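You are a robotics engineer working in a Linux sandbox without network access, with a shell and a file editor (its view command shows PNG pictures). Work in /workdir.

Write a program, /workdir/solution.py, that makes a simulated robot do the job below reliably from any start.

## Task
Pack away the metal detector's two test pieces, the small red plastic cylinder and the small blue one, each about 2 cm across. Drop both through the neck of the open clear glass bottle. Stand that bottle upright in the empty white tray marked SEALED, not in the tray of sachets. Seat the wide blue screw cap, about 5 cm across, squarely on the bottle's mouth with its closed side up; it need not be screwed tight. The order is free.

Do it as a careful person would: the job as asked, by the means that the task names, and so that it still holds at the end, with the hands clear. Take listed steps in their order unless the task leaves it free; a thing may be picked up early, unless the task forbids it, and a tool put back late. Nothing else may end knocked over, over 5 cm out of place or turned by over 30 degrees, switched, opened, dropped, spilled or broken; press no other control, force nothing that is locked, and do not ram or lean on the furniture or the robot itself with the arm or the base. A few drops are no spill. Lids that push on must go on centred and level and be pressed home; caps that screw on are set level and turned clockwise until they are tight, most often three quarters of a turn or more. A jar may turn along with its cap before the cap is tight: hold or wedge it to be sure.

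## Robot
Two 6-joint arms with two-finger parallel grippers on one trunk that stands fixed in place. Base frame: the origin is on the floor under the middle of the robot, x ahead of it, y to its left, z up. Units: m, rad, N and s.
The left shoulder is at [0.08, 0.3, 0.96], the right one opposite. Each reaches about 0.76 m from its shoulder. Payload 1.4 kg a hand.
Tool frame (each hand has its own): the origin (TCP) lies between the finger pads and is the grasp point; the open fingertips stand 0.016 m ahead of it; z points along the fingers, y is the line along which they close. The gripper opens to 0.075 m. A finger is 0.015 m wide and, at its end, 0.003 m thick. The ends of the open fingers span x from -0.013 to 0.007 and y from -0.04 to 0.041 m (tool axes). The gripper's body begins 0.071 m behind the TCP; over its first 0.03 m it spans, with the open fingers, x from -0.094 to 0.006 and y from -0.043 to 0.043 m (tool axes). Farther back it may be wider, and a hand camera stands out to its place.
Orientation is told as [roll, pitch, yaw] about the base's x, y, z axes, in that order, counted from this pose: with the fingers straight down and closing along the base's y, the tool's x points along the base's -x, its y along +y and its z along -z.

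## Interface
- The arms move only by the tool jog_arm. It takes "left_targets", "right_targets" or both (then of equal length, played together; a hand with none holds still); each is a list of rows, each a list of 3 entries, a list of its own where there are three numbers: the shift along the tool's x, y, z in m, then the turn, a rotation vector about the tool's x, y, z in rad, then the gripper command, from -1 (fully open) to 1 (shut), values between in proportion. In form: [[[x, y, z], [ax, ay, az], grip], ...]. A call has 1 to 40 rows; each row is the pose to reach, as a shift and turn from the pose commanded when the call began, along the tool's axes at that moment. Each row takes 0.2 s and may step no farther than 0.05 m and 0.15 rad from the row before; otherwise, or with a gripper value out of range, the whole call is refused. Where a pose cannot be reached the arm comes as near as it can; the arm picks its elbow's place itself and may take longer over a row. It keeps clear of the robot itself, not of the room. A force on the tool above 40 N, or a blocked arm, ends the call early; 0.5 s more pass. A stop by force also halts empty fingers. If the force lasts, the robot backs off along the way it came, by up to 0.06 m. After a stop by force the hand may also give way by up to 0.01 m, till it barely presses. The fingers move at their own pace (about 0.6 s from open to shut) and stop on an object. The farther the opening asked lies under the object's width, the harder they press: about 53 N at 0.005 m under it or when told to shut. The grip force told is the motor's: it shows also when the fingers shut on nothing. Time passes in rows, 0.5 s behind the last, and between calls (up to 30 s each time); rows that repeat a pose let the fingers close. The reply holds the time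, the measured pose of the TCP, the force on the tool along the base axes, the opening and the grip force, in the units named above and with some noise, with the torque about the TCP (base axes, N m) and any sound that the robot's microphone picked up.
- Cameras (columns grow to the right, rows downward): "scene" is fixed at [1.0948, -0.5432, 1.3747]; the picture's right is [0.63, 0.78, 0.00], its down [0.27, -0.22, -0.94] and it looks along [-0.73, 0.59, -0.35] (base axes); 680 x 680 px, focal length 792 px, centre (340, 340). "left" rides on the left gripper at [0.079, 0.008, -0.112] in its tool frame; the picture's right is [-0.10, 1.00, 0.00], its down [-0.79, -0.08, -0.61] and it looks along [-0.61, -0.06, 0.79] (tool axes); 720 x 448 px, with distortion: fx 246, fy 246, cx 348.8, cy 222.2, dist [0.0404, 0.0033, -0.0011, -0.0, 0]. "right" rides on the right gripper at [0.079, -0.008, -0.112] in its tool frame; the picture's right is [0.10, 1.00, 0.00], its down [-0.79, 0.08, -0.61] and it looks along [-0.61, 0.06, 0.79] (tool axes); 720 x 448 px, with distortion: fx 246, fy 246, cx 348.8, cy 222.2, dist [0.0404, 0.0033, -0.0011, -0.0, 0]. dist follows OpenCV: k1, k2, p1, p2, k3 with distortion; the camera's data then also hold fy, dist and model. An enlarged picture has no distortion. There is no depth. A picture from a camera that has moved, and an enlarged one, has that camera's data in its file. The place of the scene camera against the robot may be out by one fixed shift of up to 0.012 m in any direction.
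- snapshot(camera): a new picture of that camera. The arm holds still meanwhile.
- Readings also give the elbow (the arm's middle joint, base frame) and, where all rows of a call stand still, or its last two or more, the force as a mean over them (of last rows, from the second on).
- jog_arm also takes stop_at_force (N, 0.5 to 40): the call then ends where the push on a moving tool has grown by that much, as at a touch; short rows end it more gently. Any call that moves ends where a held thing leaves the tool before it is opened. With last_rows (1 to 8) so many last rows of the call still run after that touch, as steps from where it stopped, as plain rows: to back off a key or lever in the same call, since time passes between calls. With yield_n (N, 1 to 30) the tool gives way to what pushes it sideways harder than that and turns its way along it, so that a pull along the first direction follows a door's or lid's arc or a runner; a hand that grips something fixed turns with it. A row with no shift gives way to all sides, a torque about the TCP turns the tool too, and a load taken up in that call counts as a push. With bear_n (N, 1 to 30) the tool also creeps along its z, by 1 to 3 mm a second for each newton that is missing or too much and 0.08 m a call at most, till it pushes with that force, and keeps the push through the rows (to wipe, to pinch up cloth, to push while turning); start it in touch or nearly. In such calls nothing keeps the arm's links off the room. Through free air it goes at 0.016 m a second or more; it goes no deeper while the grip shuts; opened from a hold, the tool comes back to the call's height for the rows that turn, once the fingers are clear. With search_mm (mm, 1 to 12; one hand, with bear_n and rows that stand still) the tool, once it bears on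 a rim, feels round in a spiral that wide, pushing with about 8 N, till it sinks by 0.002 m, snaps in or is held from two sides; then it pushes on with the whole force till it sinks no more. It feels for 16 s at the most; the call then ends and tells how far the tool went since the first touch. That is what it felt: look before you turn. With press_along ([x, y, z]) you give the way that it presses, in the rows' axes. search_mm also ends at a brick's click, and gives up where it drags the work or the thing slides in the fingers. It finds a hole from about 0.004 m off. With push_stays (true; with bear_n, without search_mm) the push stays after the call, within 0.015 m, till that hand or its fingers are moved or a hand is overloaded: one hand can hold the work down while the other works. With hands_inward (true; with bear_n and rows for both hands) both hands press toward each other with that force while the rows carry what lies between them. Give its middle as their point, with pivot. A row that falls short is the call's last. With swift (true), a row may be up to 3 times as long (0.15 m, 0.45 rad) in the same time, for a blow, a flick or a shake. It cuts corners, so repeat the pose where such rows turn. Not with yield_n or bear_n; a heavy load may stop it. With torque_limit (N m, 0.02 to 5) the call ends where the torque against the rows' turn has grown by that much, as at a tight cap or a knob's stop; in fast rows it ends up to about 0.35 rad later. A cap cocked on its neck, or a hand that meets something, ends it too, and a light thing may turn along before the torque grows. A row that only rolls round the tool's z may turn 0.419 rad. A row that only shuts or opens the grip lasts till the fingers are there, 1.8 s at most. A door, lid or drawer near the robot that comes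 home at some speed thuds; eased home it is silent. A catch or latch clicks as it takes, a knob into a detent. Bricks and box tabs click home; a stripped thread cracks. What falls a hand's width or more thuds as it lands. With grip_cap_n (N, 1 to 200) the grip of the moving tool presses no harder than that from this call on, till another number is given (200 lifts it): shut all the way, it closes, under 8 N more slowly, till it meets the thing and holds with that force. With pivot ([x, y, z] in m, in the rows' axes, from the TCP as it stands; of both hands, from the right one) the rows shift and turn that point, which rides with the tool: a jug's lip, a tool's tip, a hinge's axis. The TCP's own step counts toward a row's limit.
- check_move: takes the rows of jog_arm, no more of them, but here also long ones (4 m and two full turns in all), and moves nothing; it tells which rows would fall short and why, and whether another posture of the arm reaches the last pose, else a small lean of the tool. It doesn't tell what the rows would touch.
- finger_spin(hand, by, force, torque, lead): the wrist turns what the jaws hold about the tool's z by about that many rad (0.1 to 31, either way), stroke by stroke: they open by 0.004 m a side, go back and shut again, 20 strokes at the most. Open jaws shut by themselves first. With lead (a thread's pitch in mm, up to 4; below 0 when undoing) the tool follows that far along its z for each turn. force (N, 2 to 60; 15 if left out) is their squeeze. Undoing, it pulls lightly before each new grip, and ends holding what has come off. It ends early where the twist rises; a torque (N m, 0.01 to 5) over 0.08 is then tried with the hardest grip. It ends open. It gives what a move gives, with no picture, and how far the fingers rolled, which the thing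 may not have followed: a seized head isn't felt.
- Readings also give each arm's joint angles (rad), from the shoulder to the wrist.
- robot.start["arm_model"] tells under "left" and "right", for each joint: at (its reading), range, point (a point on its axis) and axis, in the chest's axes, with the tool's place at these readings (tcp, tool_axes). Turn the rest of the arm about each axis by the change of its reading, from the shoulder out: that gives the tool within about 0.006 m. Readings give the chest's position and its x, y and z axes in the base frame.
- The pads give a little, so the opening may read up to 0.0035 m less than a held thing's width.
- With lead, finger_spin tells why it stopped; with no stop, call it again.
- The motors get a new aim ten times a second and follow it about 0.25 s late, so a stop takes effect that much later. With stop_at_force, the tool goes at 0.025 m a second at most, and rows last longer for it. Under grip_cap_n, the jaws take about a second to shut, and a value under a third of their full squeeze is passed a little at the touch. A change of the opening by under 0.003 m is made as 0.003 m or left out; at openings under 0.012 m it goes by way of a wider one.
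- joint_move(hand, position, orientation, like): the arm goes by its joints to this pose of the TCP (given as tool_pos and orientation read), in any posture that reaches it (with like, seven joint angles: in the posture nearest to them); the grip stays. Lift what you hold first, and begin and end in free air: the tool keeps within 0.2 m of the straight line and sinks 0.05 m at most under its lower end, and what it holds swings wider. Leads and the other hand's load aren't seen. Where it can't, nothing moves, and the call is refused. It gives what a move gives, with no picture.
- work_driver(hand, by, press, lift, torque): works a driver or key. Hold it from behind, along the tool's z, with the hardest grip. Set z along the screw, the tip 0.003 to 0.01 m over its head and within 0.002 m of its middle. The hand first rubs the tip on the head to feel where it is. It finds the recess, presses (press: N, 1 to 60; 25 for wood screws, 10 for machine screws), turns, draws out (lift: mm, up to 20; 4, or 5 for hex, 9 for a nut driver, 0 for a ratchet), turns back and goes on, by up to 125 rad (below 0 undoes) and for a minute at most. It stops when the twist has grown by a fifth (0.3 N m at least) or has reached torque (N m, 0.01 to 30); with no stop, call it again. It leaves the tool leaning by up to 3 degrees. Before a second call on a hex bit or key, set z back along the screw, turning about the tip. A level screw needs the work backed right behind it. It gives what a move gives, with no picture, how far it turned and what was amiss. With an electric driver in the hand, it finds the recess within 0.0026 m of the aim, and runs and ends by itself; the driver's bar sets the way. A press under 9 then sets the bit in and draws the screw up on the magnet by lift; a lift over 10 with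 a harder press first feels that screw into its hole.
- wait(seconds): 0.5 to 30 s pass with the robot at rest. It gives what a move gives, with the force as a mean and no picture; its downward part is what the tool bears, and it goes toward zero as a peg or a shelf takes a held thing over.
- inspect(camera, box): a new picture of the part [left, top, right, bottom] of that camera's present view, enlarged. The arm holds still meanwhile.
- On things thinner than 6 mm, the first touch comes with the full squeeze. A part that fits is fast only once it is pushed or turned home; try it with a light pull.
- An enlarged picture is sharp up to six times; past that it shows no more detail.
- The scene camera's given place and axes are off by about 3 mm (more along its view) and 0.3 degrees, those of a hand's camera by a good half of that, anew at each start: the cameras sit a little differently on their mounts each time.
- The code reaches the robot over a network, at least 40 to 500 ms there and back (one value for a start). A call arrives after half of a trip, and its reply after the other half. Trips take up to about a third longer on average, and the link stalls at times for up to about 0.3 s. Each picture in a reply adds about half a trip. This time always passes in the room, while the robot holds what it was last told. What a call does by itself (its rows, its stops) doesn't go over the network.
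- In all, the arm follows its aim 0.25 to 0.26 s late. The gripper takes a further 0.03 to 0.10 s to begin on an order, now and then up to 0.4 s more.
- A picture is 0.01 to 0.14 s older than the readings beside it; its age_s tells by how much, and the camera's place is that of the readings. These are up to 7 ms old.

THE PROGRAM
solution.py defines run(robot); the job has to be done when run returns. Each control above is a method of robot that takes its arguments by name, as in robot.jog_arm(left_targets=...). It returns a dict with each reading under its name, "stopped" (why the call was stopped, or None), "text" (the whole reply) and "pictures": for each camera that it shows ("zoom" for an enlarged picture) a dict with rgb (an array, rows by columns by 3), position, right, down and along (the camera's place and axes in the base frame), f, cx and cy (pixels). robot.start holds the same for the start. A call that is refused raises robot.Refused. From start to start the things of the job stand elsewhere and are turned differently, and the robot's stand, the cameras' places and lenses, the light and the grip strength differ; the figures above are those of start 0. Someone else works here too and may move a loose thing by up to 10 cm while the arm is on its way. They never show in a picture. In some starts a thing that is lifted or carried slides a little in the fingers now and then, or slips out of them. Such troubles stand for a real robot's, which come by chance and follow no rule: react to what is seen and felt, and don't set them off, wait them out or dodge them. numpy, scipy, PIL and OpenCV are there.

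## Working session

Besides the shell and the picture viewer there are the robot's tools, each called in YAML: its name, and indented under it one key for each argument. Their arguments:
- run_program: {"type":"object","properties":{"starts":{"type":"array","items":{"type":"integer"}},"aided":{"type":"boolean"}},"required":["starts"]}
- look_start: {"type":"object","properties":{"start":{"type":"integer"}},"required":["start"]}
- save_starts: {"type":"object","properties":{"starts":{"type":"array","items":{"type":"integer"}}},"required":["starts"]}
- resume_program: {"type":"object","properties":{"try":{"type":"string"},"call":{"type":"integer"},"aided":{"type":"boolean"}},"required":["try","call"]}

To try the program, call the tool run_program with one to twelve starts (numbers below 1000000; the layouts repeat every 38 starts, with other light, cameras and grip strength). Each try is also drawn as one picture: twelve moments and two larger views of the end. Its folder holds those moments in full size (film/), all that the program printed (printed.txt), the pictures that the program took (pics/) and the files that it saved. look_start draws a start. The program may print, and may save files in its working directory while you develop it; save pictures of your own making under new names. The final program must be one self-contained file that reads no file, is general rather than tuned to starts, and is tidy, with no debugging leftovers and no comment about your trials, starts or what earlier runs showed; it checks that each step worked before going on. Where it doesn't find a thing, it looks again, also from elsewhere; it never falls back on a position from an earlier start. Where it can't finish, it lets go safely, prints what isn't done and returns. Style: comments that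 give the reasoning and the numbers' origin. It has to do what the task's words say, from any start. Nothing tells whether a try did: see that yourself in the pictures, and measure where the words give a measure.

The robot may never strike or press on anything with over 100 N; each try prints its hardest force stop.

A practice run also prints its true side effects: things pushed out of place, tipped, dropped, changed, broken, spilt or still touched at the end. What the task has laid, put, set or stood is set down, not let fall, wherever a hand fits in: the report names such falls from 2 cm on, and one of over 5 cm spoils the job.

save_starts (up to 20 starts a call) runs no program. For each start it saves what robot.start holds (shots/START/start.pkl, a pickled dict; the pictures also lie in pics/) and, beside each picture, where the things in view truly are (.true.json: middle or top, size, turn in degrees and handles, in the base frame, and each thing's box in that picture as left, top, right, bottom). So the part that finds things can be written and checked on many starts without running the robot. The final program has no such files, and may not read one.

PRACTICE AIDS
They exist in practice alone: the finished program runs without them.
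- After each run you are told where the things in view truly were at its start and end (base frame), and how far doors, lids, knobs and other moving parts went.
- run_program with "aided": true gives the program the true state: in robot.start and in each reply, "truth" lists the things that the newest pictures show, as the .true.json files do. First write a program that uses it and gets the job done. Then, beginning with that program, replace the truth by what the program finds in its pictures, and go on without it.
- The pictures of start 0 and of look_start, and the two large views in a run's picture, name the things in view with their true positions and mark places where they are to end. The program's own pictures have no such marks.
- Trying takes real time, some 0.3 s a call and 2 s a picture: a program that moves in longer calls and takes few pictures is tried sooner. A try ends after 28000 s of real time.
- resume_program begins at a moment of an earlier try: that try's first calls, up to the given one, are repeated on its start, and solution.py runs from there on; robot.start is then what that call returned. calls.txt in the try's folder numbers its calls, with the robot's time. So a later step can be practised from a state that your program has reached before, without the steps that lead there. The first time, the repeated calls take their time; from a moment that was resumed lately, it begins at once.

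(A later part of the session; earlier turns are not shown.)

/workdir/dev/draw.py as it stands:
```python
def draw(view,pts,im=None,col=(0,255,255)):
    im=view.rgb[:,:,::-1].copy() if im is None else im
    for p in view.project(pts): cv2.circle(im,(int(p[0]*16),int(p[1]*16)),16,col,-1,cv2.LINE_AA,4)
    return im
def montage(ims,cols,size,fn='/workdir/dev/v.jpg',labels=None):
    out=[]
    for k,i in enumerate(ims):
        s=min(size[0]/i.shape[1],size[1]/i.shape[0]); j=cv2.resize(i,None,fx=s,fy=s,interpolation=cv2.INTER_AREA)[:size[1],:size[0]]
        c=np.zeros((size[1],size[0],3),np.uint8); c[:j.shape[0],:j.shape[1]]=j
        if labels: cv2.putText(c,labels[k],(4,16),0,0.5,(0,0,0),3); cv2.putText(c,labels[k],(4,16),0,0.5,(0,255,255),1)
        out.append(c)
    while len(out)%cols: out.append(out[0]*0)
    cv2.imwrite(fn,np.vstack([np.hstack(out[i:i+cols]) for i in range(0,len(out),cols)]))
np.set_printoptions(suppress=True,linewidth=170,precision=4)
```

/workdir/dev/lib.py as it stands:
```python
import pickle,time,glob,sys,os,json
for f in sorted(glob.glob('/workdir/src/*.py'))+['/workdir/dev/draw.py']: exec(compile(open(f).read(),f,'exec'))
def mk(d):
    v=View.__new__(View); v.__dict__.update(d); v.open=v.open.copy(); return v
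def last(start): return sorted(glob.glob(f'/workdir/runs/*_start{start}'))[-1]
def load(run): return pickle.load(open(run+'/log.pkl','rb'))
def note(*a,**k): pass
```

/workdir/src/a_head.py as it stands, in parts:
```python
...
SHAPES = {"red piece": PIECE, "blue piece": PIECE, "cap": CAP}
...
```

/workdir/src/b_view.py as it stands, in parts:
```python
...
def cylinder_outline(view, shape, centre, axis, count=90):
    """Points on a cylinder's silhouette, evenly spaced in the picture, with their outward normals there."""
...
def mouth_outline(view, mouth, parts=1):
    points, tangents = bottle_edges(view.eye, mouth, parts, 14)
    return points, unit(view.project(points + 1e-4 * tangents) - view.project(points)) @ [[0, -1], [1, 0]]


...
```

run_program:
  starts: [0,2,5,19]
  aided: true

```text
start 0: the program ran to its end; ended at 802 s after 765 calls; force stops 0; side effects: lab bottle/cap lies loose on lab bottle, it isn't pressed or screwed on; picture: runs/017_start0/film.png
truly, at the start (base frame, m): test piece middle [0.497, 0.08, 0.891], turned 21.0 degrees; lab bottle middle [0.671, 0.116, 0.948], turned -23.0 degrees; test piece middle [0.584, 0.028, 0.891], turned 2.0 degrees; tray middle [0.498, -0.136, 0.9], turned -160.0 degrees; cap middle [0.48, 0.224, 0.893], turned 90.0 degrees; powder sachet middle [0.479, 0.346, 0.888], turned 89.0 degrees; powder sachet middle [0.477, 0.417, 0.888], turned 88.0 degrees; powder sachet middle [0.477, 0.417, 0.896], turned 87.0 degrees; powder sachet middle [0.477, 0.484, 0.888], turned 93.0 degrees; powder sachet middle [0.477, 0.484, 0.896], turned 90.0 degrees; desiccant canister middle [0.529, -0.431, 0.894], turned 80.0 degrees; tray middle [0.52, 0.45, 0.895], turned -90.0 degrees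; powder sachet middle [0.564, 0.346, 0.896], turned 92.0 degrees; desiccant canister middle [0.528, -0.472, 0.894], turned -72.0 degrees; desiccant dish middle [0.55, -0.45, 0.891], turned 90.0 degrees; powder sachet middle [0.565, 0.415, 0.888], turned 89.0 degrees
truly, at the end (base frame, m): lab bottle middle [0.492, -0.127, 0.952], turned -51.0 degrees; tray middle [0.498, -0.136, 0.9], turned -160.0 degrees; cap middle [0.463, 0.026, 0.893], turned 69.0 degrees; powder sachet middle [0.479, 0.346, 0.888], turned 89.0 degrees; status sign middle [0.7, -0.226, 0.917], turned 90.0 degrees; powder sachet middle [0.564, 0.346, 0.896], turned 92.0 degrees; powder sachet middle [0.564, 0.346, 0.888], turned 92.0 degrees; powder sachet middle [0.477, 0.417, 0.896], turned 87.0 degrees; powder sachet middle [0.477, 0.417, 0.888], turned 88.0 degrees; powder sachet middle [0.565, 0.415, 0.896], turned 90.0 degrees; powder sachet middle [0.565, 0.415, 0.888], turned 89.0 degrees
truly, parts that move: metal detector reject flap turns from 0 (shut) to 50 (open) degrees: -0 at the start, -0 to -0 on the way, -0 at the end; tag printer print key slides from 0 (shut) to 3 (open) mm: -0 at the start, -0 to -0 on the way, -0 at the end; metal detector main switch turns from 0 (shut) to 90 (open) degrees: 0 at the start, 0 to 0 on the way, 0 at the end; metal detector reset button slides from 0 (shut) to 3 (open) mm: -0 at the start, -0 to -0 on the way, -0 at the end
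Trying again: cannot line the red piece up with the mouth.
Trying again: the cap catches on the rim.
Trying again: the cap catches on the rim.
Trying again: the cap catches on the rim.
Trying again: the cap catches on the rim.
Trying again: the cap is not where it was.
Trying again: the cap is not where it was.
Trying again: the cap is not where it was.
solution.py:1025: RuntimeWarning: invalid value encountered in arccos
  way = way_down(hand, tcp, np.arctan2(fingers[1], fingers[0]), np.arccos(-fingers[2]), hand.holds())
  r = _umath_linalg.det(a, signature=signature)
"solution.py", line 1166, in run
    job.work()
    ~~~~~~~~^^
  File "solution.py", line 1153, in work
    self.recover(name, transfer)
    ~~~~~~~~~~~~^^^^^^^^^^^^^^^^
  File "solution.py", line 1114, in recover
    self.rise(hand)
    ~~~~~~~~~^^^^^^
  File "solution.py", line 1026, in rise
    hand.move(way[2], step=0.01)
    ~~~~~~~~~^^^^^^^^^^^^^^^^^^^
  File "solution.py", line 615, in move
    aims += between(aims[-1], self.as_reading(tcp + self.droop * UP, tool), step)
            ~~~~~~~^^^^^^^^^^^^^^^^^^^^^^^^^^^^^^^^^^^^^^^^^^^^^^^^^^^^^^^^^^^^^^
  File "solution.py", line 455, in between
    shift, spin = end[0] - start[0], rotvec(end[1] @ start[1].T)
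                                     ~~~~~~^^^^^^^^^^^^^^^^^^^^^
  File "solution.py", line 31, in rotvec
    return Rotation.from_matrix(matrix).as_rotvec()
           ~~~~~~~~~~~~~~~~~~~~^^^^^^^^
  File "scipy/spatial/transform/_rotation.pyx", line 1159, in scipy.spatial.transform._rotation.Rotation.from_matrix
    u, s, vh = gufunc(a, signature=signature)
               ~~~~~~^^^^^^^^^^^^^^^^^^^^^^^^
    raise LinAlgError("SVD did not converge")
numpy.linalg.LinAlgError: SVD did not converge

start 2: the program ran to its end; ended at 244 s after 232 calls; force stops 0; side effects: none; picture: runs/017_start2/film.png
truly, at the start (base frame, m): test piece middle [0.454, 0.016, 0.891], turned 94.0 degrees; lab bottle middle [0.635, 0.14, 0.948], turned 97.0 degrees; test piece middle [0.443, 0.11, 0.891], turned -45.0 degrees; tray middle [0.494, -0.157, 0.9], turned 2.0 degrees; cap middle [0.48, 0.169, 0.893], turned 90.0 degrees; powder sachet middle [0.479, 0.446, 0.888], turned 89.0 degrees; desiccant canister middle [0.529, -0.331, 0.894], turned 80.0 degrees; desiccant dish middle [0.55, -0.35, 0.891], turned 90.0 degrees; desiccant canister middle [0.571, -0.331, 0.894], turned 66.0 degrees; powder sachet middle [0.477, 0.517, 0.888], turned 88.0 degrees; powder sachet middle [0.477, 0.517, 0.896], turned 87.0 degrees; powder sachet middle [0.564, 0.446, 0.888], turned 92.0 degrees; powder sachet middle [0.564, 0.446, 0.896], turned 92.0 degrees; pill bottle middle [0.53, -0.53, 0.929], turned 46.0 degrees; tray middle [0.52, 0.55, 0.895], turned -90.0 degrees; powder sachet middle [0.477, 0.584, 0.888], turned 93.0 degrees
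truly, at the end (base frame, m): lab bottle middle [0.494, -0.137, 0.952], turned 60.0 degrees; tray middle [0.494, -0.157, 0.9], turned 2.0 degrees; cap middle [0.494, -0.137, 1.017], turned 63.0 degrees
truly, parts that move: metal detector reject flap turns from 0 (shut) to 50 (open) degrees: -0 at the start, -0 to -0 on the way, -0 at the end; metal detector main switch turns from 0 (shut) to 90 (open) degrees: 0 at the start, 0 to 0 on the way, 0 at the end; metal detector reset button slides from 0 (shut) to 3 (open) mm: -0 at the start, -0 to -0 on the way, -0 at the end
Done.

start 5: the program ran to its end; ended at 531 s after 468 calls; force stops 0; side effects: none; picture: runs/017_start5/film.png
truly, at the start (base frame, m): test piece middle [0.579, 0.059, 0.891], turned 132.0 degrees; lab bottle middle [0.62, 0.239, 0.948], turned 67.0 degrees; test piece middle [0.49, 0.202, 0.891], turned 118.0 degrees; tray middle [0.57, -0.189, 0.9], turned -13.0 degrees; cap middle [0.53, 0.26, 0.893], turned 90.0 degrees; powder sachet middle [0.529, 0.346, 0.888], turned 89.0 degrees; powder sachet middle [0.527, 0.417, 0.888], turned 88.0 degrees; powder sachet middle [0.527, 0.417, 0.896], turned 87.0 degrees; powder sachet middle [0.614, 0.346, 0.896], turned 92.0 degrees; powder sachet middle [0.527, 0.484, 0.888], turned 93.0 degrees; powder sachet middle [0.527, 0.484, 0.896], turned 90.0 degrees; tray middle [0.57, 0.45, 0.895], turned -90.0 degrees; powder sachet middle [0.615, 0.415, 0.896], turned 90.0 degrees; powder sachet middle [0.526, 0.553, 0.888], turned 91.0 degrees; powder sachet middle [0.614, 0.484, 0.888], turned 89.0 degrees; powder sachet middle [0.614, 0.484, 0.896], turned 89.0 degrees
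truly, at the end (base frame, m): lab bottle middle [0.546, -0.176, 0.952], turned 30.0 degrees; tray middle [0.57, -0.189, 0.9], turned -13.0 degrees; cap middle [0.546, -0.176, 1.017], turned -2.0 degrees
Trying again: the cap catches on the rim.
Trying again: the cap catches on the rim.
Done.

start 19: the program ran to its end; ended at 207 s after 188 calls; force stops 0; side effects: lab bottle/cap lies loose on lab bottle, it isn't pressed or screwed on; picture: runs/017_start19/film.png
truly, at the start (base frame, m): test piece middle [0.738, 0.077, 0.891], turned -84.0 degrees; lab bottle middle [0.749, 0.187, 0.948], turned 153.0 degrees; test piece middle [0.587, 0.214, 0.891], turned -48.0 degrees; tray middle [0.674, -0.087, 0.9], turned -114.0 degrees; cap middle [0.63, 0.267, 0.893], turned 90.0 degrees; powder sachet middle [0.629, 0.396, 0.888], turned 89.0 degrees; powder sachet middle [0.627, 0.467, 0.888], turned 88.0 degrees; powder sachet middle [0.627, 0.467, 0.896], turned 87.0 degrees; desiccant canister middle [0.679, -0.381, 0.894], turned 80.0 degrees; desiccant canister middle [0.678, -0.422, 0.894], turned -72.0 degrees; desiccant dish middle [0.7, -0.4, 0.891], turned 90.0 degrees; powder sachet middle [0.627, 0.534, 0.888], turned 93.0 degrees; powder sachet middle [0.627, 0.534, 0.896], turned 90.0 degrees; powder sachet middle [0.714, 0.396, 0.896], turned 92.0 degrees; desiccant canister middle [0.721, -0.381, 0.894], turned 66.0 degrees; tray middle [0.67, 0.5, 0.895], turned -90.0 degrees
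truly, at the end (base frame, m): test piece middle [0.738, 0.077, 0.891], turned -84.0 degrees; lab bottle middle [0.631, -0.115, 0.952], turned 127.0 degrees; tray middle [0.673, -0.087, 0.9], turned -114.0 degrees; cap middle [0.63, 0.267, 0.893], turned 90.0 degrees
truly, parts that move: metal detector reject flap turns from 0 (shut) to 50 (open) degrees: -0 at the start, -0 to -0 on the way, -0 at the end; tag printer print key slides from 0 (shut) to 3 (open) mm: -0 at the start, -0 to -0 on the way, -0 at the end
Giving up: neither hand can get at the blue piece and take it to its place.
Not done: the blue piece is not in the bottle; the cap is not seated.
```

```bash
cd /workdir && wc -l src/*; awk '/plan cap/{f=1} f' runs/017_start0/notes.txt | grep -v -E "trayq|sights" | cut -c1-170 | sed -n 8,70p; grep -h lower runs/017_start[025]/notes.txt | cut -c1-150
```

```text
   56 src/a_head.py
  266 src/b_view.py
  113 src/c_search.py
  231 src/d_arm.py
  161 src/e_plan.py
  342 src/f_job.py
 1169 total
272 t301 . r 1 [0.479,0.227,0.912] [-1.7,-0.4,5.7] [0.5,-3.8,-0.9] 0.0635
273 t302 . r 1 [0.48,0.228,0.91] [-0.9,0.9,6.0] [3.4,-7.5,-3.0] 0.0635
274 t303 . r 1 [0.48,0.228,0.907] [-0.5,1.8,4.4] [7.3,-10.5,-2.3] 0.0635
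275 t304 . r 1 [0.48,0.227,0.907] [0.0,2.6,3.5] [8.9,-11.3,-3.7] 0.0635
276 t306 . r 3 [0.479,0.226,0.909] [-1.0,1.8,4.8] [3.5,-6.8,-3.5] 0.0456
276 t306 grip cap 0.0456 [-0.292,0.376,0.007] [7.2,0.9,-8.6]
277 t307 . r 4 [0.478,0.228,0.944] [-0.6,1.3,5.5] [8.0,-9.0,1.3] 0.0456
278 t310 . r 10 [0.428,0.164,1.074] [1.6,0.7,-14.4] [-22.5,17.1,1.4] 0.0456
279 t313 . r 15 [0.496,-0.124,1.119] [3.7,1.7,-7.8] [-5.3,16.0,-0.8] 0.0456
280 t315 . r 5 [0.492,-0.125,1.074] [0.5,0.4,-4.4] [-5.8,17.9,-0.7] 0.0456
281 t316 . r 1 [0.492,-0.125,1.077] [0.1,0.8,-4.4] [-3.2,11.9,-1.5] 0.0456
282 t316   TRUE cap (0.490 -0.125 1.066) 0
283 t316 both cap [-2.7,1.6,32.5] [0.002,-0.007] 0.865 0.592 [2.1,-1.8,-1.8] [4.2,-0.7,2.7]
284 t318 . r 3 [0.492,-0.126,1.056] [-2.4,1.0,-0.9] [0.8,7.2,3.4] 0.0456
285 t318 . r 1 [0.492,-0.126,1.056] [-3.9,1.2,-1.6] [0.6,9.9,4.0] 0.0456
286 t319 . r 1 [0.492,-0.126,1.056] [-5.1,1.3,-2.5] [-0.5,14.5,4.3] 0.0456
287 t320 . r 1 [0.493,-0.127,1.055] [-5.6,0.7,-3.5] [-0.8,15.9,4.2] 0.0456
288 t321 . r 1 [0.494,-0.127,1.056] [-5.0,0.3,-4.0] [-0.7,16.6,4.6] 0.0456
289 t321 both cap [-0.1,0.1,11.5] [0.009,-0.001] 0.839 0.649 [-0.171,-0.505,-0.536] [4.5,-0.4,2.6]
290 t322 . r 1 [0.497,-0.127,1.058] [-2.7,0.5,1.5] [3.0,5.1,3.1] 0.0456
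291 t323 . r 1 [0.497,-0.127,1.053] [-1.237,0.901,1.358] [3.9,3.5,2.7] 0.0456
292 t324 . r 1 [0.496,-0.127,1.05] [-0.537,0.832,-0.405] [3.1,5.5,1.5] 0.0456
293 t324 . r 1 [0.496,-0.127,1.05] [0.302,0.882,-1.239] [3.5,4.6,0.8] 0.0456
294 t325 . r 1 [0.496,-0.127,1.05] [1.1,1.2,-2.0] [3.3,3.6,1.3] 0.0456
295 t326 . r 1 [0.496,-0.127,1.05] [1.9,1.5,-2.6] [4.6,3.0,2.7] 0.0456
296 t327 . r 1 [0.495,-0.127,1.052] [2.2,1.8,-2.0] [6.1,-0.6,3.2] 0.0456
297 t328 . r 1 [0.493,-0.128,1.049] [0.0,1.0,-4.4] [0.0,13.1,2.4] 0.0456
298 t328 both cap [-1.3,-1.3,4.3] [0.011,0.003] 0.862 0.714 [0.021,0.611,0.269] [4.2,-0.7,3.2]
299 t329 . r 1 [0.493,-0.128,1.05] [-0.8,-0.4,-5.4] [-1.9,15.3,1.5] 0.0456
300 t330 . r 1 [0.493,-0.127,1.051] [-1.0,-0.8,-6.0] [-1.8,14.2,3.0] 0.0456
301 t330 . r 1 [0.494,-0.126,1.053] [-1.0,-0.3,-4.2] [-2.1,12.9,4.3] 0.0456
302 t330 both cap [0.6,-0.6,8.5] [0.003,0.002] 0.844 0.627 [-0.843,1.175,0.081] [4.1,-0.3,3.0]
303 t332 . r 1 [0.494,-0.127,1.054] [0.058,-1.239,0.067] [-1.5,11.0,3.3] 0.0456
304 t332 . r 1 [0.494,-0.126,1.049] [0.227,-0.458,-0.033] [-1.0,9.1,6.3] 0.0456
305 t333 . r 1 [0.493,-0.126,1.044] [0.046,-1.078,-1.333] [-2.4,13.9,5.3] 0.0456
306 t334 . r 1 [0.496,-0.125,1.044] [2.8,-0.1,3.0] [1.8,-0.5,4.3] 0.0456
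307 t335 . r 1 [0.497,-0.125,1.044] [4.8,-0.1,7.0] [6.9,-13.6,4.0] 0.0456
307 t335 lower [-4.2,0.1,-0.0,-1.3,3.0,7.0] [3.4,0.4,14.7]
308 t336 . r 1 [0.496,-0.125,1.044] [4.3,-0.1,-0.3] [5.5,-8.8,3.9] 0.0456
309 t337 . r 3 [0.495,-0.126,1.074] [-1.2,-0.6,-0.7] [1.025,0.548,-1.417] 0.0456
310 t338 . r 4 [0.494,-0.126,1.114] [-1.8,-0.8,0.2] [1.025,0.548,-1.417] 0.0456
311 t339 . r 1 [0.491,-0.126,1.127] [-0.459,-0.765,0.107] [1.4,-3.7,-0.7] 0.0456
312 t341 . r 5 [0.491,-0.127,1.074] [-0.8,-1.3,-4.2] [-5.3,15.1,-2.3] 0.0456
313 t342 . r 1 [0.491,-0.126,1.074] [-1.4,-1.3,-7.5] [-9.2,22.7,-4.8] 0.0456
314 t342 . r 1 [0.492,-0.126,1.075] [-0.9,-1.2,-9.3] [-8.3,21.1,-5.7] 0.0456
315 t342   TRUE cap (0.491 -0.127 1.064) 1
316 t342 both cap [-1.1,-0.6,30.8] [0.008,0.007] 0.880 0.607 [1.6,0.2,-2.0] [3.8,-0.4,3.4]
317 t344 . r 3 [0.493,-0.126,1.054] [0.2,-1.0,-2.7] [-4.9,10.8,0.2] 0.0456
318 t345 . r 1 [0.493,-0.126,1.054] [0.3,-1.6,-4.5] [-6.8,15.1,0.2] 0.0456
319 t346 . r 1 [0.493,-0.125,1.055] [-0.1,-1.5,-5.8] [-9.7,18.2,0.7] 0.0456
320 t347 . r 1 [0.494,-0.125,1.056] [0.5,-1.7,-5.5] [-8.0,16.9,2.1] 0.0456
321 t347 both cap [-0.5,0.3,11.3] [0.01,0.003] 0.824 0.648 [-0.081,-0.827,0.259] [4.4,-0.3,2.8]
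322 t348 . r 1 [0.494,-0.125,1.055] [0.8,-0.9,-3.5] [-6.7,14.0,3.6] 0.0456
323 t349 . r 1 [0.494,-0.125,1.053] [0.9,-0.9,-3.4] [-7.2,15.8,3.6] 0.0456
324 t349 both cap [0.6,0.8,8.1] [0.008,0.001] 0.820 0.644 [-0.365,-0.837,0.159] [4.4,-0.6,2.5]
325 t350 . r 1 [0.494,-0.126,1.049] [1.1,-1.3,-3.6] [-7.8,15.7,2.8] 0.0456
326 t351 . r 1 [0.494,-0.126,1.044] [0.7,-0.9,-4.1] [-6.6,13.9,2.6] 0.0456
327 t352 . r 1 [0.496,-0.124,1.044] [3.0,1.2,-0.1] [-1.1,-1.2,5.2] 0.0456
328 t352 . r 1 [0.496,-0.125,1.044] [4.7,1.3,4.0] [4.0,-15.3,2.8] 0.0456
329 t353 . r 1 [0.496,-0.124,1.045] [5.3,2.5,8.6] [8.9,-30.5,3.6] 0.0456
329 t353 lower [-3.4,-3.6,-4.1,-0.1,4.0,8.6] [2.1,1.9,15.1]
330 t354 . r 1 [0.493,-0.126,1.044] [2.5,0.9,-0.8] [3.2,-12.4,2.8] 0.0456
331 t355 . r 3 [0.492,-0.126,1.071] [-0.8,-0.5,-3.1] [-0.8,2.1,-2.9] 0.0456
46 t55 lower [-33.6,-28.7,-24.8,-28.7,-26.9,-23.5] [1.9,-1.7,9.5]
112 t119 lower [-0.5,4.3,2.2,2.5] [-0.068,0.41,-0.937]
204 t224 lower [3.8,4.1,5.0,5.0,4.2,8.1,11.6,15.4] [3.8,-2.2,10.4]
245 t274 lower [1.1,1.4,2.9,1.5] [2.1,0.8,-2.0]
307 t335 lower [-4.2,0.1,-0.0,-1.3,3.0,7.0] [3.4,0.4,14.7]
329 t353 lower [-3.4,-3.6,-4.1,-0.1,4.0,8.6] [2.1,1.9,15.1]
348 t370 lower [-5.3,-3.6,-1.5,-1.8,-0.6,3.7,7.9] [3.0,1.5,14.8]
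363 t387 lower [5.7,5.2,5.4,5.1,5.3,6.0,8.8,12.9,17.2] [3.4,3.0,4.3]
410 t440 lower [-2.1,-2.1,-0.9,1.5,5.5,9.8] [3.1,1.5,15.9]
434 t460 lower [-2.8,-3.6,-2.1,2.0,6.2,10.1] [2.9,1.0,15.8]
456 t479 lower [-4.5,-4.0,-4.4,-0.3,4.0,8.1] [1.7,0.4,16.4]
470 t495 lower [5.2,5.7,5.0,4.9,6.1,9.6,13.6,17.5] [3.8,3.2,8.2]
521 t552 lower [-2.8,1.8,0.7,1.8,6.2,10.5] [2.4,0.1,16.6]
554 t579 lower [2.2,4.9,3.2,7.5,11.6,15.9] [3.6,0.8,16.5]
585 t605 lower [-3.7,-2.8,-2.4,1.8,5.9,10.4] [2.0,1.1,16.3]
599 t621 lower [4.7,6.2,6.0,6.0,6.7,8.2,12.1,16.1] [4.3,3.5,7.2]
642 t671 lower [-4.7,-2.2,-2.0,-1.3,3.2,7.2] [3.3,0.9,16.4]
667 t692 lower [-4.1,-4.4,-1.1,2.8,7.1] [1.8,0.2,15.7]
699 t718 lower [-3.4,1.1,-0.8,3.1,7.2] [2.4,0.1,15.7]
713 t734 lower [6.0,5.9,4.9,6.7,6.6,8.2,12.3,16.6] [3.1,3.3,7.4]
45 t53 lower [-32.7,-29.1,-25.8,-22.0] [1.5,-0.8,19.0]
109 t117 lower [-1.4,3.0,2.0,1.6] [1.4,0.9,-3.4]
159 t169 lower [-7.3,-3.1,-4.2,-2.4,-4.7] [0.4,-0.0,-3.4]
216 t228 lower [-3.6,-5.3,-5.1,-5.4,-4.9,-4.7,-4.7] [-0.14,-0.334,-1.124]
40 t55 lower [-33.7,-30.7,-27.1,-23.0] [1.0,-0.5,18.0]
89 t108 lower [-5.1,-5.2,-6.0] [-0.0,-0.3,-3.2]
132 t159 lower [-3.1,-3.0,-2.1,-3.7] [-0.7,0.2,-3.1]
170 t210 lower [-1.7,-1.2,1.2,-1.0,2.0,5.7,9.6] [0.1,-0.5,8.6]
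217 t267 lower [-7.9,-5.8,-4.4,-2.5,1.6,5.9] [2.2,0.9,15.4]
239 t287 lower [-7.1,-6.4,-6.6,-3.5,0.6,4.8] [1.1,1.0,15.3]
277 t319 lower [-0.2,0.3,1.4,5.1,9.2,13.2] [2.1,1.0,15.6]
291 t336 lower [5.8,6.2,6.2,5.9,4.8,7.8,11.9,15.9] [4.0,3.1,6.3]
340 t394 lower [-6.1,-6.0,-5.5,-1.4,2.4,6.3] [1.5,0.3,14.6]
361 t413 lower [-6.1,-6.1,-4.8,-2.3,1.7,5.7] [0.3,0.4,15.0]
391 t439 lower [-1.1,0.5,1.2,5.4,9.5] [1.4,0.7,16.4]
405 t456 lower [6.5,7.3,6.5,6.4,6.3,10.0,13.8,17.8] [3.5,1.8,8.3]
451 t513 lower [-9.6,-5.7,-6.9,-6.0,-7.3,-6.9,-6.0,-4.7,-4.2] [-0.8,-0.5,-1.6]
```

```bash
cd /workdir && cat > dev/capstat.py <<'E'
import re,sys,glob,numpy as np
np.set_printoptions(precision=1,suppress=True)
def vec(l): return [np.array(eval(x)) for x in re.findall(r'\[[-0-9.,e]+\]',l)]
for r in sys.argv[1:]:
    B=[];cap=bot=None;m=None;pos=None;fresh=0
    for l in open(r+'/notes.txt'):
        w=l.split()
        if 'TRUE cap' in l: cap=np.array(re.findall(r'-?\d\.\d+',l),float); fresh=int(w[0])
        if 'TRUE lab' in l: bot=np.array(re.findall(r'-?\d\.\d+',l),float)
        if w[2]=='.': side=1 if w[3]=='l' else -1
        if 'both cap' in l:
            m=vec(l); a=np.arctan2(bot[1]-.3*side,bot[0]-.06); R=np.array([[np.cos(a),np.sin(a),0],[-np.sin(a),np.cos(a),0],[0,0,1]])
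            if fresh==int(w[0])-1: B.append(R@(m[0]-1e3*(cap-bot-[0,0,.081])))
        if w[2]=='lower' and m is not None: print('  ',R@m[0],m[1]*100,'left',vec(l)[-1][2]); m=None
    if B: print(r,'bias',np.mean(B,0),np.std(B,0),len(B))
E
python3 dev/capstat.py runs/017_start[025]
cat > /tmp/a.py <<'E'
exec(open('/workdir/dev/lib.py').read())
ims=[]
for r in sorted(glob.glob('runs/0*start5'))[::-1]:
    if os.path.exists(r+'/log.pkl'):
        for e in load(r):
            if e[0]=='under' and not ims: ims.append(e[1]['rgb'][:,:,::-1])
L=[e for e in load('runs/017_start0') if e[0]=='both']
for e in [[e for e in L if e[1]==302][0],L[2]]:
    v=mk(e[3]); h,m=e[4]; im=draw(v,cylinder_outline(v,SHAPES[e[2]],h[0],h[1])[0]); ims.append(draw(v,mouth_outline(v,m[0])[0],im,(0,0,255)))
montage(ims,3,(600,600))
E
python3 /tmp/a.py
```

```text
   [ 0.3 -0.8  8.5] [0.3 0.2] left 14.7
   [0.9 0.5 8.1] [0.8 0.1] left 15.1
   [ 0.3 -0.1 10.6] [0.7 0.6] left 14.8
   [0.  0.3 9. ] [-0.5 -0.1] left 15.9
   [ 0.3 -0.   7.9] [-0.4 -0. ] left 15.8
   [-0.3 -0.1  8.8] [-0.1  0.3] left 16.4
   [-0.6 -0.6  8.3] [-0.3 -0. ] left 16.6
   [ 0.4 -0.6  7.8] [-0.3  0.1] left 16.5
   [ 0.2 -0.6  7.2] [-0.3 -0.4] left 16.3
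   [-0.8 -0.2  9.5] [ 0.1 -0.1] left 16.4
   [0.1 0.1 5.5] [-0.3 -0.1] left 15.7
   [-0.2  0.1  6.1] [0.5 0.4] left 15.7
runs/017_start0 bias [-1.5 -0.5 -0.3] [0.5 0.3 0.3] 12
   [ 0.4 -0.8  9. ] [-0.3  0.2] left -1.124
runs/017_start2 bias [-0.6 -0.5 -0.9] [0. 0. 0.] 1
   [-0.8  0.6  6.6] [-0.2 -0.2] left 15.4
   [-0.1  0.4  8.4] [-0.6  0.2] left 15.3
   [-0.3  0.2  7.2] [-0.5  0.2] left 15.6
   [-0.9 -0.6  7.2] [0.4 0.1] left 14.6
   [-0.4 -0.7  8.2] [ 0.2 -0.1] left 15.0
   [1.  0.6 6.8] [-0.6 -0.2] left 16.4
   [-0.3 -0.8 10. ] [ 0.9 -0.2] left -1.6
runs/017_start5 bias [-0.7 -0.1 -0.8] [0.5 0.6 0.3] 7
```

View /workdir/dev/v.jpg

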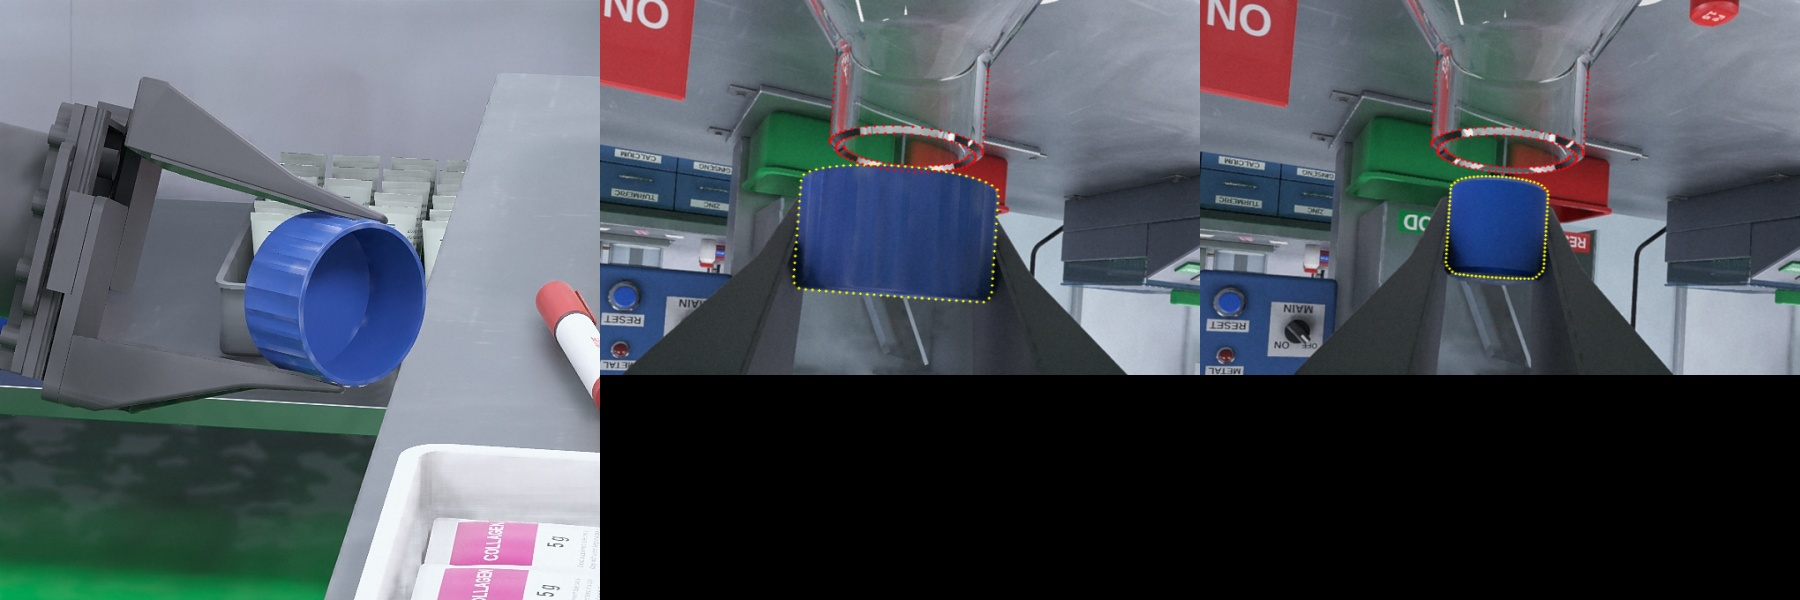

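```bash
cd /workdir && ls && cat build.sh && wc -l src/* && cat src/a_head.py src/b_view.py
```

```text
build.sh
dev
pics
runs
shots
solution.py
src
start0
#!/bin/sh
# build.sh [final]
cd /workdir
if [ "$1" = final ]; then cat src/*.py | grep -v '#DEV' > solution.py; else cat src/*.py dev/devlog.py $1 > solution.py; fi
python3 -c "import ast;ast.parse(open('solution.py').read())"
   56 src/a_head.py
  266 src/b_view.py
  113 src/c_search.py
  231 src/d_arm.py
  161 src/e_plan.py
  342 src/f_job.py
 1169 total
"""Pack two test pieces into a glass bottle, stand it in the SEALED tray and cap it."""
import contextlib
import itertools
from collections import namedtuple

import cv2
import numpy as np
from scipy import ndimage
from scipy.spatial.transform import Rotation

UP = np.array([0.0, 0.0, 1.0])
LEVEL = np.array([1.0, 1.0, 0.0])  # multiply by this to drop a vector's height
DEG = np.pi / 180

TABLE = 0.88
PIECE = ((0.011, -0.011), (0.012, -0.010), (0.012, 0.009), (0.010, 0.011))
CAP = ((0.0238, -0.013), (0.0238, 0.0115), (0.0223, 0.013))
SHAPES = {"red piece": PIECE, "blue piece": PIECE, "cap": CAP}
BORE, NECK, BODY, BOTTLE_HEIGHT = 0.0155, 0.0185, 0.035, 0.136
BOTTLE = ((0.017, 0.0), (NECK, -0.0012), (NECK, -0.022), (0.032, -0.044), (BODY, -0.054), (BODY, -0.132))
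SEALED_TRAY, SACHET_TRAY = (0.21, 0.17, 0.04), (0.31, 0.2, 0.03)
TRAY_RIM, TRAY_CORNER, TRAY_FLOOR = 0.008, 0.018, 0.004


def turn(vector):
    """Rotation matrix of a rotation vector."""
    return cv2.Rodrigues(np.asarray(vector, float))[0]


def rotvec(matrix):
    return Rotation.from_matrix(matrix).as_rotvec()


def length(vectors):
    return np.linalg.norm(vectors, axis=-1)


def unit(vectors):
    return vectors / np.maximum(length(vectors), 1e-12)[..., None]


def heading(yaw):
    """Level unit vector(s) at this angle from the base's x."""
    return np.stack([np.cos(yaw), np.sin(yaw), 0 * yaw], -1)


def swing(source, target):
    """The shortest rotation that takes one unit vector to another."""
    axis = np.cross(source, target)
    return turn(unit(axis) * np.arctan2(length(axis), source @ target))


def lean(axis):
    """Angle of an axis from the vertical."""
    return np.arccos(min(1.0, abs(axis[2])))


# ---------------------------------------------------------------- pictures

Fit = namedtuple("Fit", "centre axis quality")  # quality: the share of the outline that the picture bears out


def best_of(fits):
    return max(fits, key=lambda fit: fit.quality)


class View:
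    """A picture with its camera's place (eye) and axes (columns: right, down, along)."""

    def __init__(self, picture):
        self.rgb = np.ascontiguousarray(picture["rgb"], np.uint8)
        self.eye = np.array(picture["position"], float)
        axes = np.column_stack([picture["right"], picture["down"], picture["along"]])
        self.axes = Rotation.from_matrix(axes).as_matrix()
        self.f = float(picture["f"])
        # The centre is counted from the picture's corner; arrays count from the first pixel's middle.
        self.centre = np.array([picture["cx"], picture["cy"]]) - 0.5
        self.dist = np.array(picture.get("dist", np.zeros(5)), float)
        self.size = np.array(self.rgb.shape[1::-1])
        self.white = np.ones(3)
        self.open = np.ones(self.rgb.shape[:2], bool)  # False where the gripper hides the room

    def project(self, points):
        local = (points - self.eye) @ self.axes
        xy = np.clip(local[..., :2] / np.maximum(local[..., 2:], 1e-3), -4, 4)
        if self.dist.any():
            k1, k2, p1, p2, k3 = self.dist
            r2 = (xy ** 2).sum(-1, keepdims=True)
            skew = np.array([p2, p1])
            xy = xy * (1 + r2 * (k1 + r2 * (k2 + r2 * k3)) + 2 * (xy @ skew)[..., None]) + r2 * skew
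        return xy * self.f + self.centre

    def rays(self, pixels):
        """Unit directions, in the base frame, through these pixels."""
        xy = (np.asarray(pixels, float).reshape(-1, 1, 2) - self.centre) / self.f
        xy = cv2.undistortPoints(xy, np.eye(3), self.dist)[:, 0]
        return unit(np.c_[xy, np.ones(len(xy))]) @ self.axes.T

    def look_up(self, image, pixels):
        """Nearest values of an image; zero outside it."""
        u, v = np.moveaxis(np.rint(pixels).astype(int), -1, 0)
        inside = (u >= 0) & (v >= 0) & (u < self.size[0]) & (v < self.size[1])
        return (image[v * inside, u * inside].T * inside.T).T

    def sees(self, points):
        return self.look_up(self.open, self.project(points))

    def scale(self, point):
        """Pixels to the metre at this point."""
        return self.f / max((point - self.eye) @ self.axes[:, 2], 0.02)


def room_turn(view, doubt):
    """The rotation that makes the room's straight edges run along the base axes."""
    grey = cv2.cvtColor(view.rgb, cv2.COLOR_RGB2GRAY)
    found = cv2.createLineSegmentDetector().detect(grey)[0]
    if found is None:
        return np.eye(3)
    ends = found.reshape(-1, 2, 2)
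    span = length(ends[:, 0] - ends[:, 1])
    keep = (span > 18) & view.look_up(view.open, ends.mean(1))
    if keep.sum() < 10:
        return np.eye(3)
    # Each edge and the eye span a plane, which holds the axis that the edge runs along.
    normals = unit(np.cross(view.rays(ends[keep, 0]), view.rays(ends[keep, 1])))
    trust = (np.minimum(span[keep], 100) / 30) ** 1.5 / 0.012 ** 2
    total = np.zeros(3)
    for gate in np.geomspace(max(doubt, 0.015), 0.006, 14):
        turned = normals @ turn(total).T
        axis = np.eye(3)[np.abs(turned).argmin(1)]
        miss, slope = (turned * axis).sum(1), np.cross(turned, axis)
        weighted = slope.T * trust / (1 + (miss / gate) ** 2) ** 2
        total -= np.linalg.solve(weighted @ slope + np.eye(3) / doubt ** 2, weighted @ miss + total / doubt ** 2)
    return turn(total)


def white_of(view):
    """The camera's colour cast: walls and steel, which fill most of any picture, are grey."""
    pixels = view.rgb[view.open][::7].astype(float)
    pixels = pixels[(pixels.max(1) < 250) & (pixels.min(1) > 50) & (pixels.min(1) > 0.5 * pixels.max(1))]
    return np.median(pixels / pixels.mean(1, keepdims=True), axis=0) if len(pixels) else np.ones(3)


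def tint(rgb, name):
    """How far the thing's own colour outweighs the others: 0 for grey, about 0.6 on the things."""
    red, green, blue = np.moveaxis(rgb, -1, 0)
    own, other = (red, np.maximum(green, blue)) if name == "red piece" else (blue, np.maximum(red, green))
    return (own - other) / (own + 12)


def edge_field(view, blur):
    """Per pixel, the edge's direction as a doubled angle, with a length that saturates at 1.

    An edge is weighed against the grain and against its surroundings, so that faint glass on the bare
    table counts for as much as sharp clutter does.
    """
    image = cv2.GaussianBlur(view.rgb.astype(np.float32), (0, 0), blur)
    gx, gy = (cv2.Sobel(image, -1, *order, scale=0.125) for order in ((1, 0), (0, 1)))
    field = cv2.GaussianBlur(np.dstack([(gx * gx - gy * gy).mean(2), (2 * gx * gy).mean(2)]), (0, 0), 0.8)
    power = length(field)
    grain = max(4 * np.percentile(power[::3, ::3], 30), 1 / max(blur, 1) ** 2)
    around = cv2.GaussianBlur(power, (0, 0), 3 + 10 * blur)
    return field / (power + grain + 0.5 * around)[..., None] * view.open[..., None]


def edge_match(view, field, points, tangents):
    """For each model point, how well an edge of the picture runs along its tangent (-1 to 1)."""
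    pixels = view.project(points)
    tx, ty = np.moveaxis(unit(view.project(points + 1e-3 * tangents) - pixels), -1, 0)
    seen = view.look_up(field, pixels)
    return seen[..., 0] * (ty * ty - tx * tx) - seen[..., 1] * 2 * tx * ty


def ring(radius, height, count):
    """Points and tangents of a level circle."""
    spokes = heading(np.arange(count) * 2 * np.pi / count)
    return radius * spokes + height * UP, np.cross(UP, spokes)


def cylinder_outline(view, shape, centre, axis, count=90):
    """Points on a cylinder's silhouette, evenly spaced in the picture, with their outward normals there."""
    points = centre + np.vstack([ring(r, z, 120)[0] for r, z in shape]) @ swing(UP, axis).T
    pixels = view.project(points)
    hull = cv2.convexHull(pixels.astype(np.float32), returnPoints=False).ravel()
    hull = np.r_[hull, hull[0]]
    sides = np.diff(pixels[hull], axis=0)
    way = np.r_[0, np.cumsum(length(sides))]
    marks = (np.arange(count) + 0.5) * way[-1] / count
    normals = unit(sides[np.searchsorted(way, marks) - 1]) @ [[0, -1], [1, 0]]
    return np.column_stack([np.interp(marks, way, column) for column in points[hull].T]), normals


def bottle_edges(eye, mouths, parts, count):
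    """Points and tangents on the rim's two circles and on both flanks of the profile's first parts."""
    mouths = np.asarray(mouths)[..., None, :]
    toward = (eye - mouths) * LEVEL
    across = np.cross(UP, unit(toward))
    points, tangents = [], []
    # The rim is a ridge between two bevels: from above, the outer bevel's foot shows on the near side
    # and the inner one's on the far side.
    angle = (((np.arange(2 * count) + 0.5) / (2 * count) - 0.5) * np.pi)[:, None]
    for side, foot in ((1, NECK), (-1, BORE)):
        spoke = side * (np.cos(angle) * unit(toward) + np.sin(angle) * across)
        for radius, height in (BOTTLE[0], (foot, BOTTLE[1][1])):
            points.append(mouths + radius * spoke + height * UP)
            tangents.append(np.cross(UP, spoke))
    for (r0, z0), (r1, z1) in zip(BOTTLE[1:1 + parts], BOTTLE[2:]):
        share = (np.arange(count) + 0.5) / count
        radius, height, flare = r0 + share * (r1 - r0), z0 + share * (z1 - z0), (r1 - r0) / (z1 - z0)
        # On the silhouette the surface's normal is square to the line of sight.
        cos = np.clip((radius + flare * (eye[2] - mouths[..., 2] - height)) / length(toward), -1, 1)[..., None]
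        for side in (-1, 1):
            spoke = cos * unit(toward) + side * np.sqrt(1 - cos ** 2) * across
            points.append(mouths + radius[:, None] * spoke + height[:, None] * UP)
            tangents.append(UP + flare * spoke)
    return np.concatenate(points, -2), np.concatenate(tangents, -2)


def bottle_match(view, field, points, tangents):
    """Half of a whole bottle's points are the rim's, half the flanks'. Both must show: any upright fits a flank."""
    match = edge_match(view, field, points, tangents)
    return np.sqrt(np.maximum(match.reshape(*match.shape[:-1], 2, -1).mean(-1), 0).prod(-1))


def snap_to_edges(view, outline, centre, axis, reach, free_axis=False, name=None):
    """Shift (and lean) a model until its outline lies on the picture's edges."""
    image = cv2.GaussianBlur((view.rgb / view.white).astype(np.float32), (0, 0), 0.8)
    for window in np.geomspace(max(reach, 4), 4, 8):
        points, normals = outline(centre, axis)
        pixels = view.project(points)
        steps = np.arange(-int(window) - 3, int(window) + 4)
        probes = pixels[:, None] + steps[:, None] * normals[:, None]
        along = (normals @ [[0, 1], [-1, 0]])[:, None]
        colours = np.mean([cv2.remap(image, (probes + k * along).astype(np.float32), None, cv2.INTER_LINEAR,
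                                     borderMode=cv2.BORDER_REPLICATE) for k in (-2, 0, 2)], axis=0)
        strength = length(np.gradient(colours, axis=1))
        if name:
            own = np.clip(tint(colours, name) / 0.3, 0.05, 1)
            strength *= np.roll(own, 3, axis=1) * (1.3 - np.roll(own, -3, axis=1))
        best = 3 + (strength * np.exp(-(steps / window) ** 2))[:, 3:-3].argmax(1)
        before, peak, after = (strength[np.arange(len(best)), best + k] for k in (-1, 0, 1))
        miss = steps[best] + np.clip(0.5 * (after - before) / np.maximum(2 * peak - before - after, 1e-3), -1, 1)
        clear = peak ** 2 / (peak ** 2 + 2.0 ** 2) * view.sees(points)
        motions = list(np.eye(3)) + [np.cross(pin, points - centre) / 0.02 for pin in np.eye(3) if free_axis]
        slope = np.column_stack([((view.project(points + 1e-4 * m) - pixels) * normals).sum(1) / 1e-4 for m in motions])
        step = np.zeros(len(motions))
        for gate in (window, window / 2, window / 3, window / 4):
            weighted = slope.T * clear / (1 + ((miss - slope @ step) / gate) ** 2) ** 2
            step = np.linalg.solve(weighted @ slope + np.eye(len(step)) / 0.01 ** 2, weighted @ miss)
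        centre = centre + step[:3]
        if free_axis:
            axis = turn(step[3:] / 0.02) @ axis
    return Fit(centre, axis, np.mean(clear * (np.abs(miss - slope @ step) < 1.5)))


def fit_cylinder(view, name, centre, axis=UP, free_axis=False, reach=0.003):
    def outline(centre, axis):
        return cylinder_outline(view, SHAPES[name], centre, axis)
    return snap_to_edges(view, outline, centre, axis, reach * view.scale(centre), free_axis, name)


def peaks(score, spacing, count):
    """Indices of the highest local maxima, best first."""
    found = np.argwhere((score == ndimage.maximum_filter(score, spacing)) & (score > 0))
    return [tuple(index) for index in found[np.argsort(-score[tuple(found.T)])[:count]]]


def seek_cylinder(view, name, guess, axis=UP, free_axis=False):
    """Find a cylinder anywhere in an enlarged picture: slide its silhouette over the colour, then fit."""
    colour = np.clip((tint(cv2.blur(view.rgb, (3, 3)) / view.white, name) - 0.1) / 0.2, 0, 1).astype(np.float32)
    pixel = view.project(guess)
    outline = view.project(cylinder_outline(view, SHAPES[name], guess, axis, 40)[0]) - pixel
    half = int(1.3 * np.abs(outline).max()) + 2
    inner, outer = (cv2.fillConvexPoly(np.zeros((2 * half + 1,) * 2, np.float32),
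                                       np.rint(grow * outline + half).astype(np.int32), 1) for grow in (1, 1.3))
    stamp = inner / inner.sum() - 0.7 * (outer - inner) / (outer - inner).sum()
    score = cv2.filter2D(colour, -1, stamp, borderType=cv2.BORDER_REPLICATE)
    starts = [view.eye + view.rays([u, v])[0] * length(guess - view.eye) for v, u in peaks(score - 0.25, half, 2)]
    return best_of(fit_cylinder(view, name, start, axis, free_axis) for start in starts + [guess])


def mouth_outline(view, mouth, parts=1):
    points, tangents = bottle_edges(view.eye, mouth, parts, 14)
    return points, unit(view.project(points + 1e-4 * tangents) - view.project(points)) @ [[0, -1], [1, 0]]


def seek_mouth(view, guess, depth_doubt, side_doubt=1.0):
    """Find the bottle's mouth in an enlarged picture, by the edges of its rim and neck."""
    scale, distance = view.scale(guess), length(guess - view.eye)
    stride = max(1, int(round(0.0003 * scale)))
    field = edge_field(view, max(1.0, 0.7 * stride))[::stride, ::stride]
    pad = int(0.04 * scale / stride)
    rows, columns = field.shape[:2]
    cos, sin = (np.pad(field[..., k], pad) for k in (0, 1))
    allowed = length(np.indices((columns, rows)).T * stride - view.project(guess)) < side_doubt * scale
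    starts = []
    # Steps of 2.5 % in distance change the rim's radius by less than half a millimetre.
    count = int(np.ceil(depth_doubt / distance / 0.025))
    for ratio in 1.025 ** np.arange(-count, count + 1):
        mouth = view.eye + ratio * (guess - view.eye)
        points, normals = mouth_outline(view, mouth)
        offsets = np.clip(np.rint((view.project(points) - view.project(mouth)) / stride).astype(int) + pad, 0, 2 * pad)
        score = np.zeros((rows, columns), np.float32)
        for (u, v), (nx, ny) in zip(offsets, normals.tolist()):
            score += (nx * nx - ny * ny) * cos[v:v + rows, u:u + columns] + 2 * nx * ny * sin[v:v + rows, u:u + columns]
        v, u = np.unravel_index((score * allowed).argmax(), score.shape)
        ray = view.rays([u * stride, v * stride])[0]
        starts.append((score[v, u], view.eye + ray * ((mouth - view.eye) @ view.axes[:, 2]) / (ray @ view.axes[:, 2])))
    fits, sharp = [], edge_field(view, 1.0)
    for _, start in sorted(starts, key=lambda start: -start[0])[:3]:
        mouth = snap_to_edges(view, lambda mouth, _: mouth_outline(view, mouth), start, UP, 0.0007 * scale)[0]
        points, tangents = bottle_edges(view.eye, mouth, 4, 20)
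        shown = np.maximum(view.sees(points).reshape(2, -1).mean(1), [0.4, 0.25])
        fits.append(Fit(mouth, UP, bottle_match(view, sharp, points, tangents) / np.sqrt(shown.prod())))
    return best_of(fits)


def hide_cylinder(view, name, centre, axis):
    outline = view.project(cylinder_outline(view, SHAPES[name], centre, axis)[0])
    covered = cv2.fillConvexPoly(np.zeros(view.open.shape, np.uint8), outline.astype(np.int32), 1)
    view.open &= cv2.dilate(covered, np.ones((9, 9), np.uint8)) == 0
```

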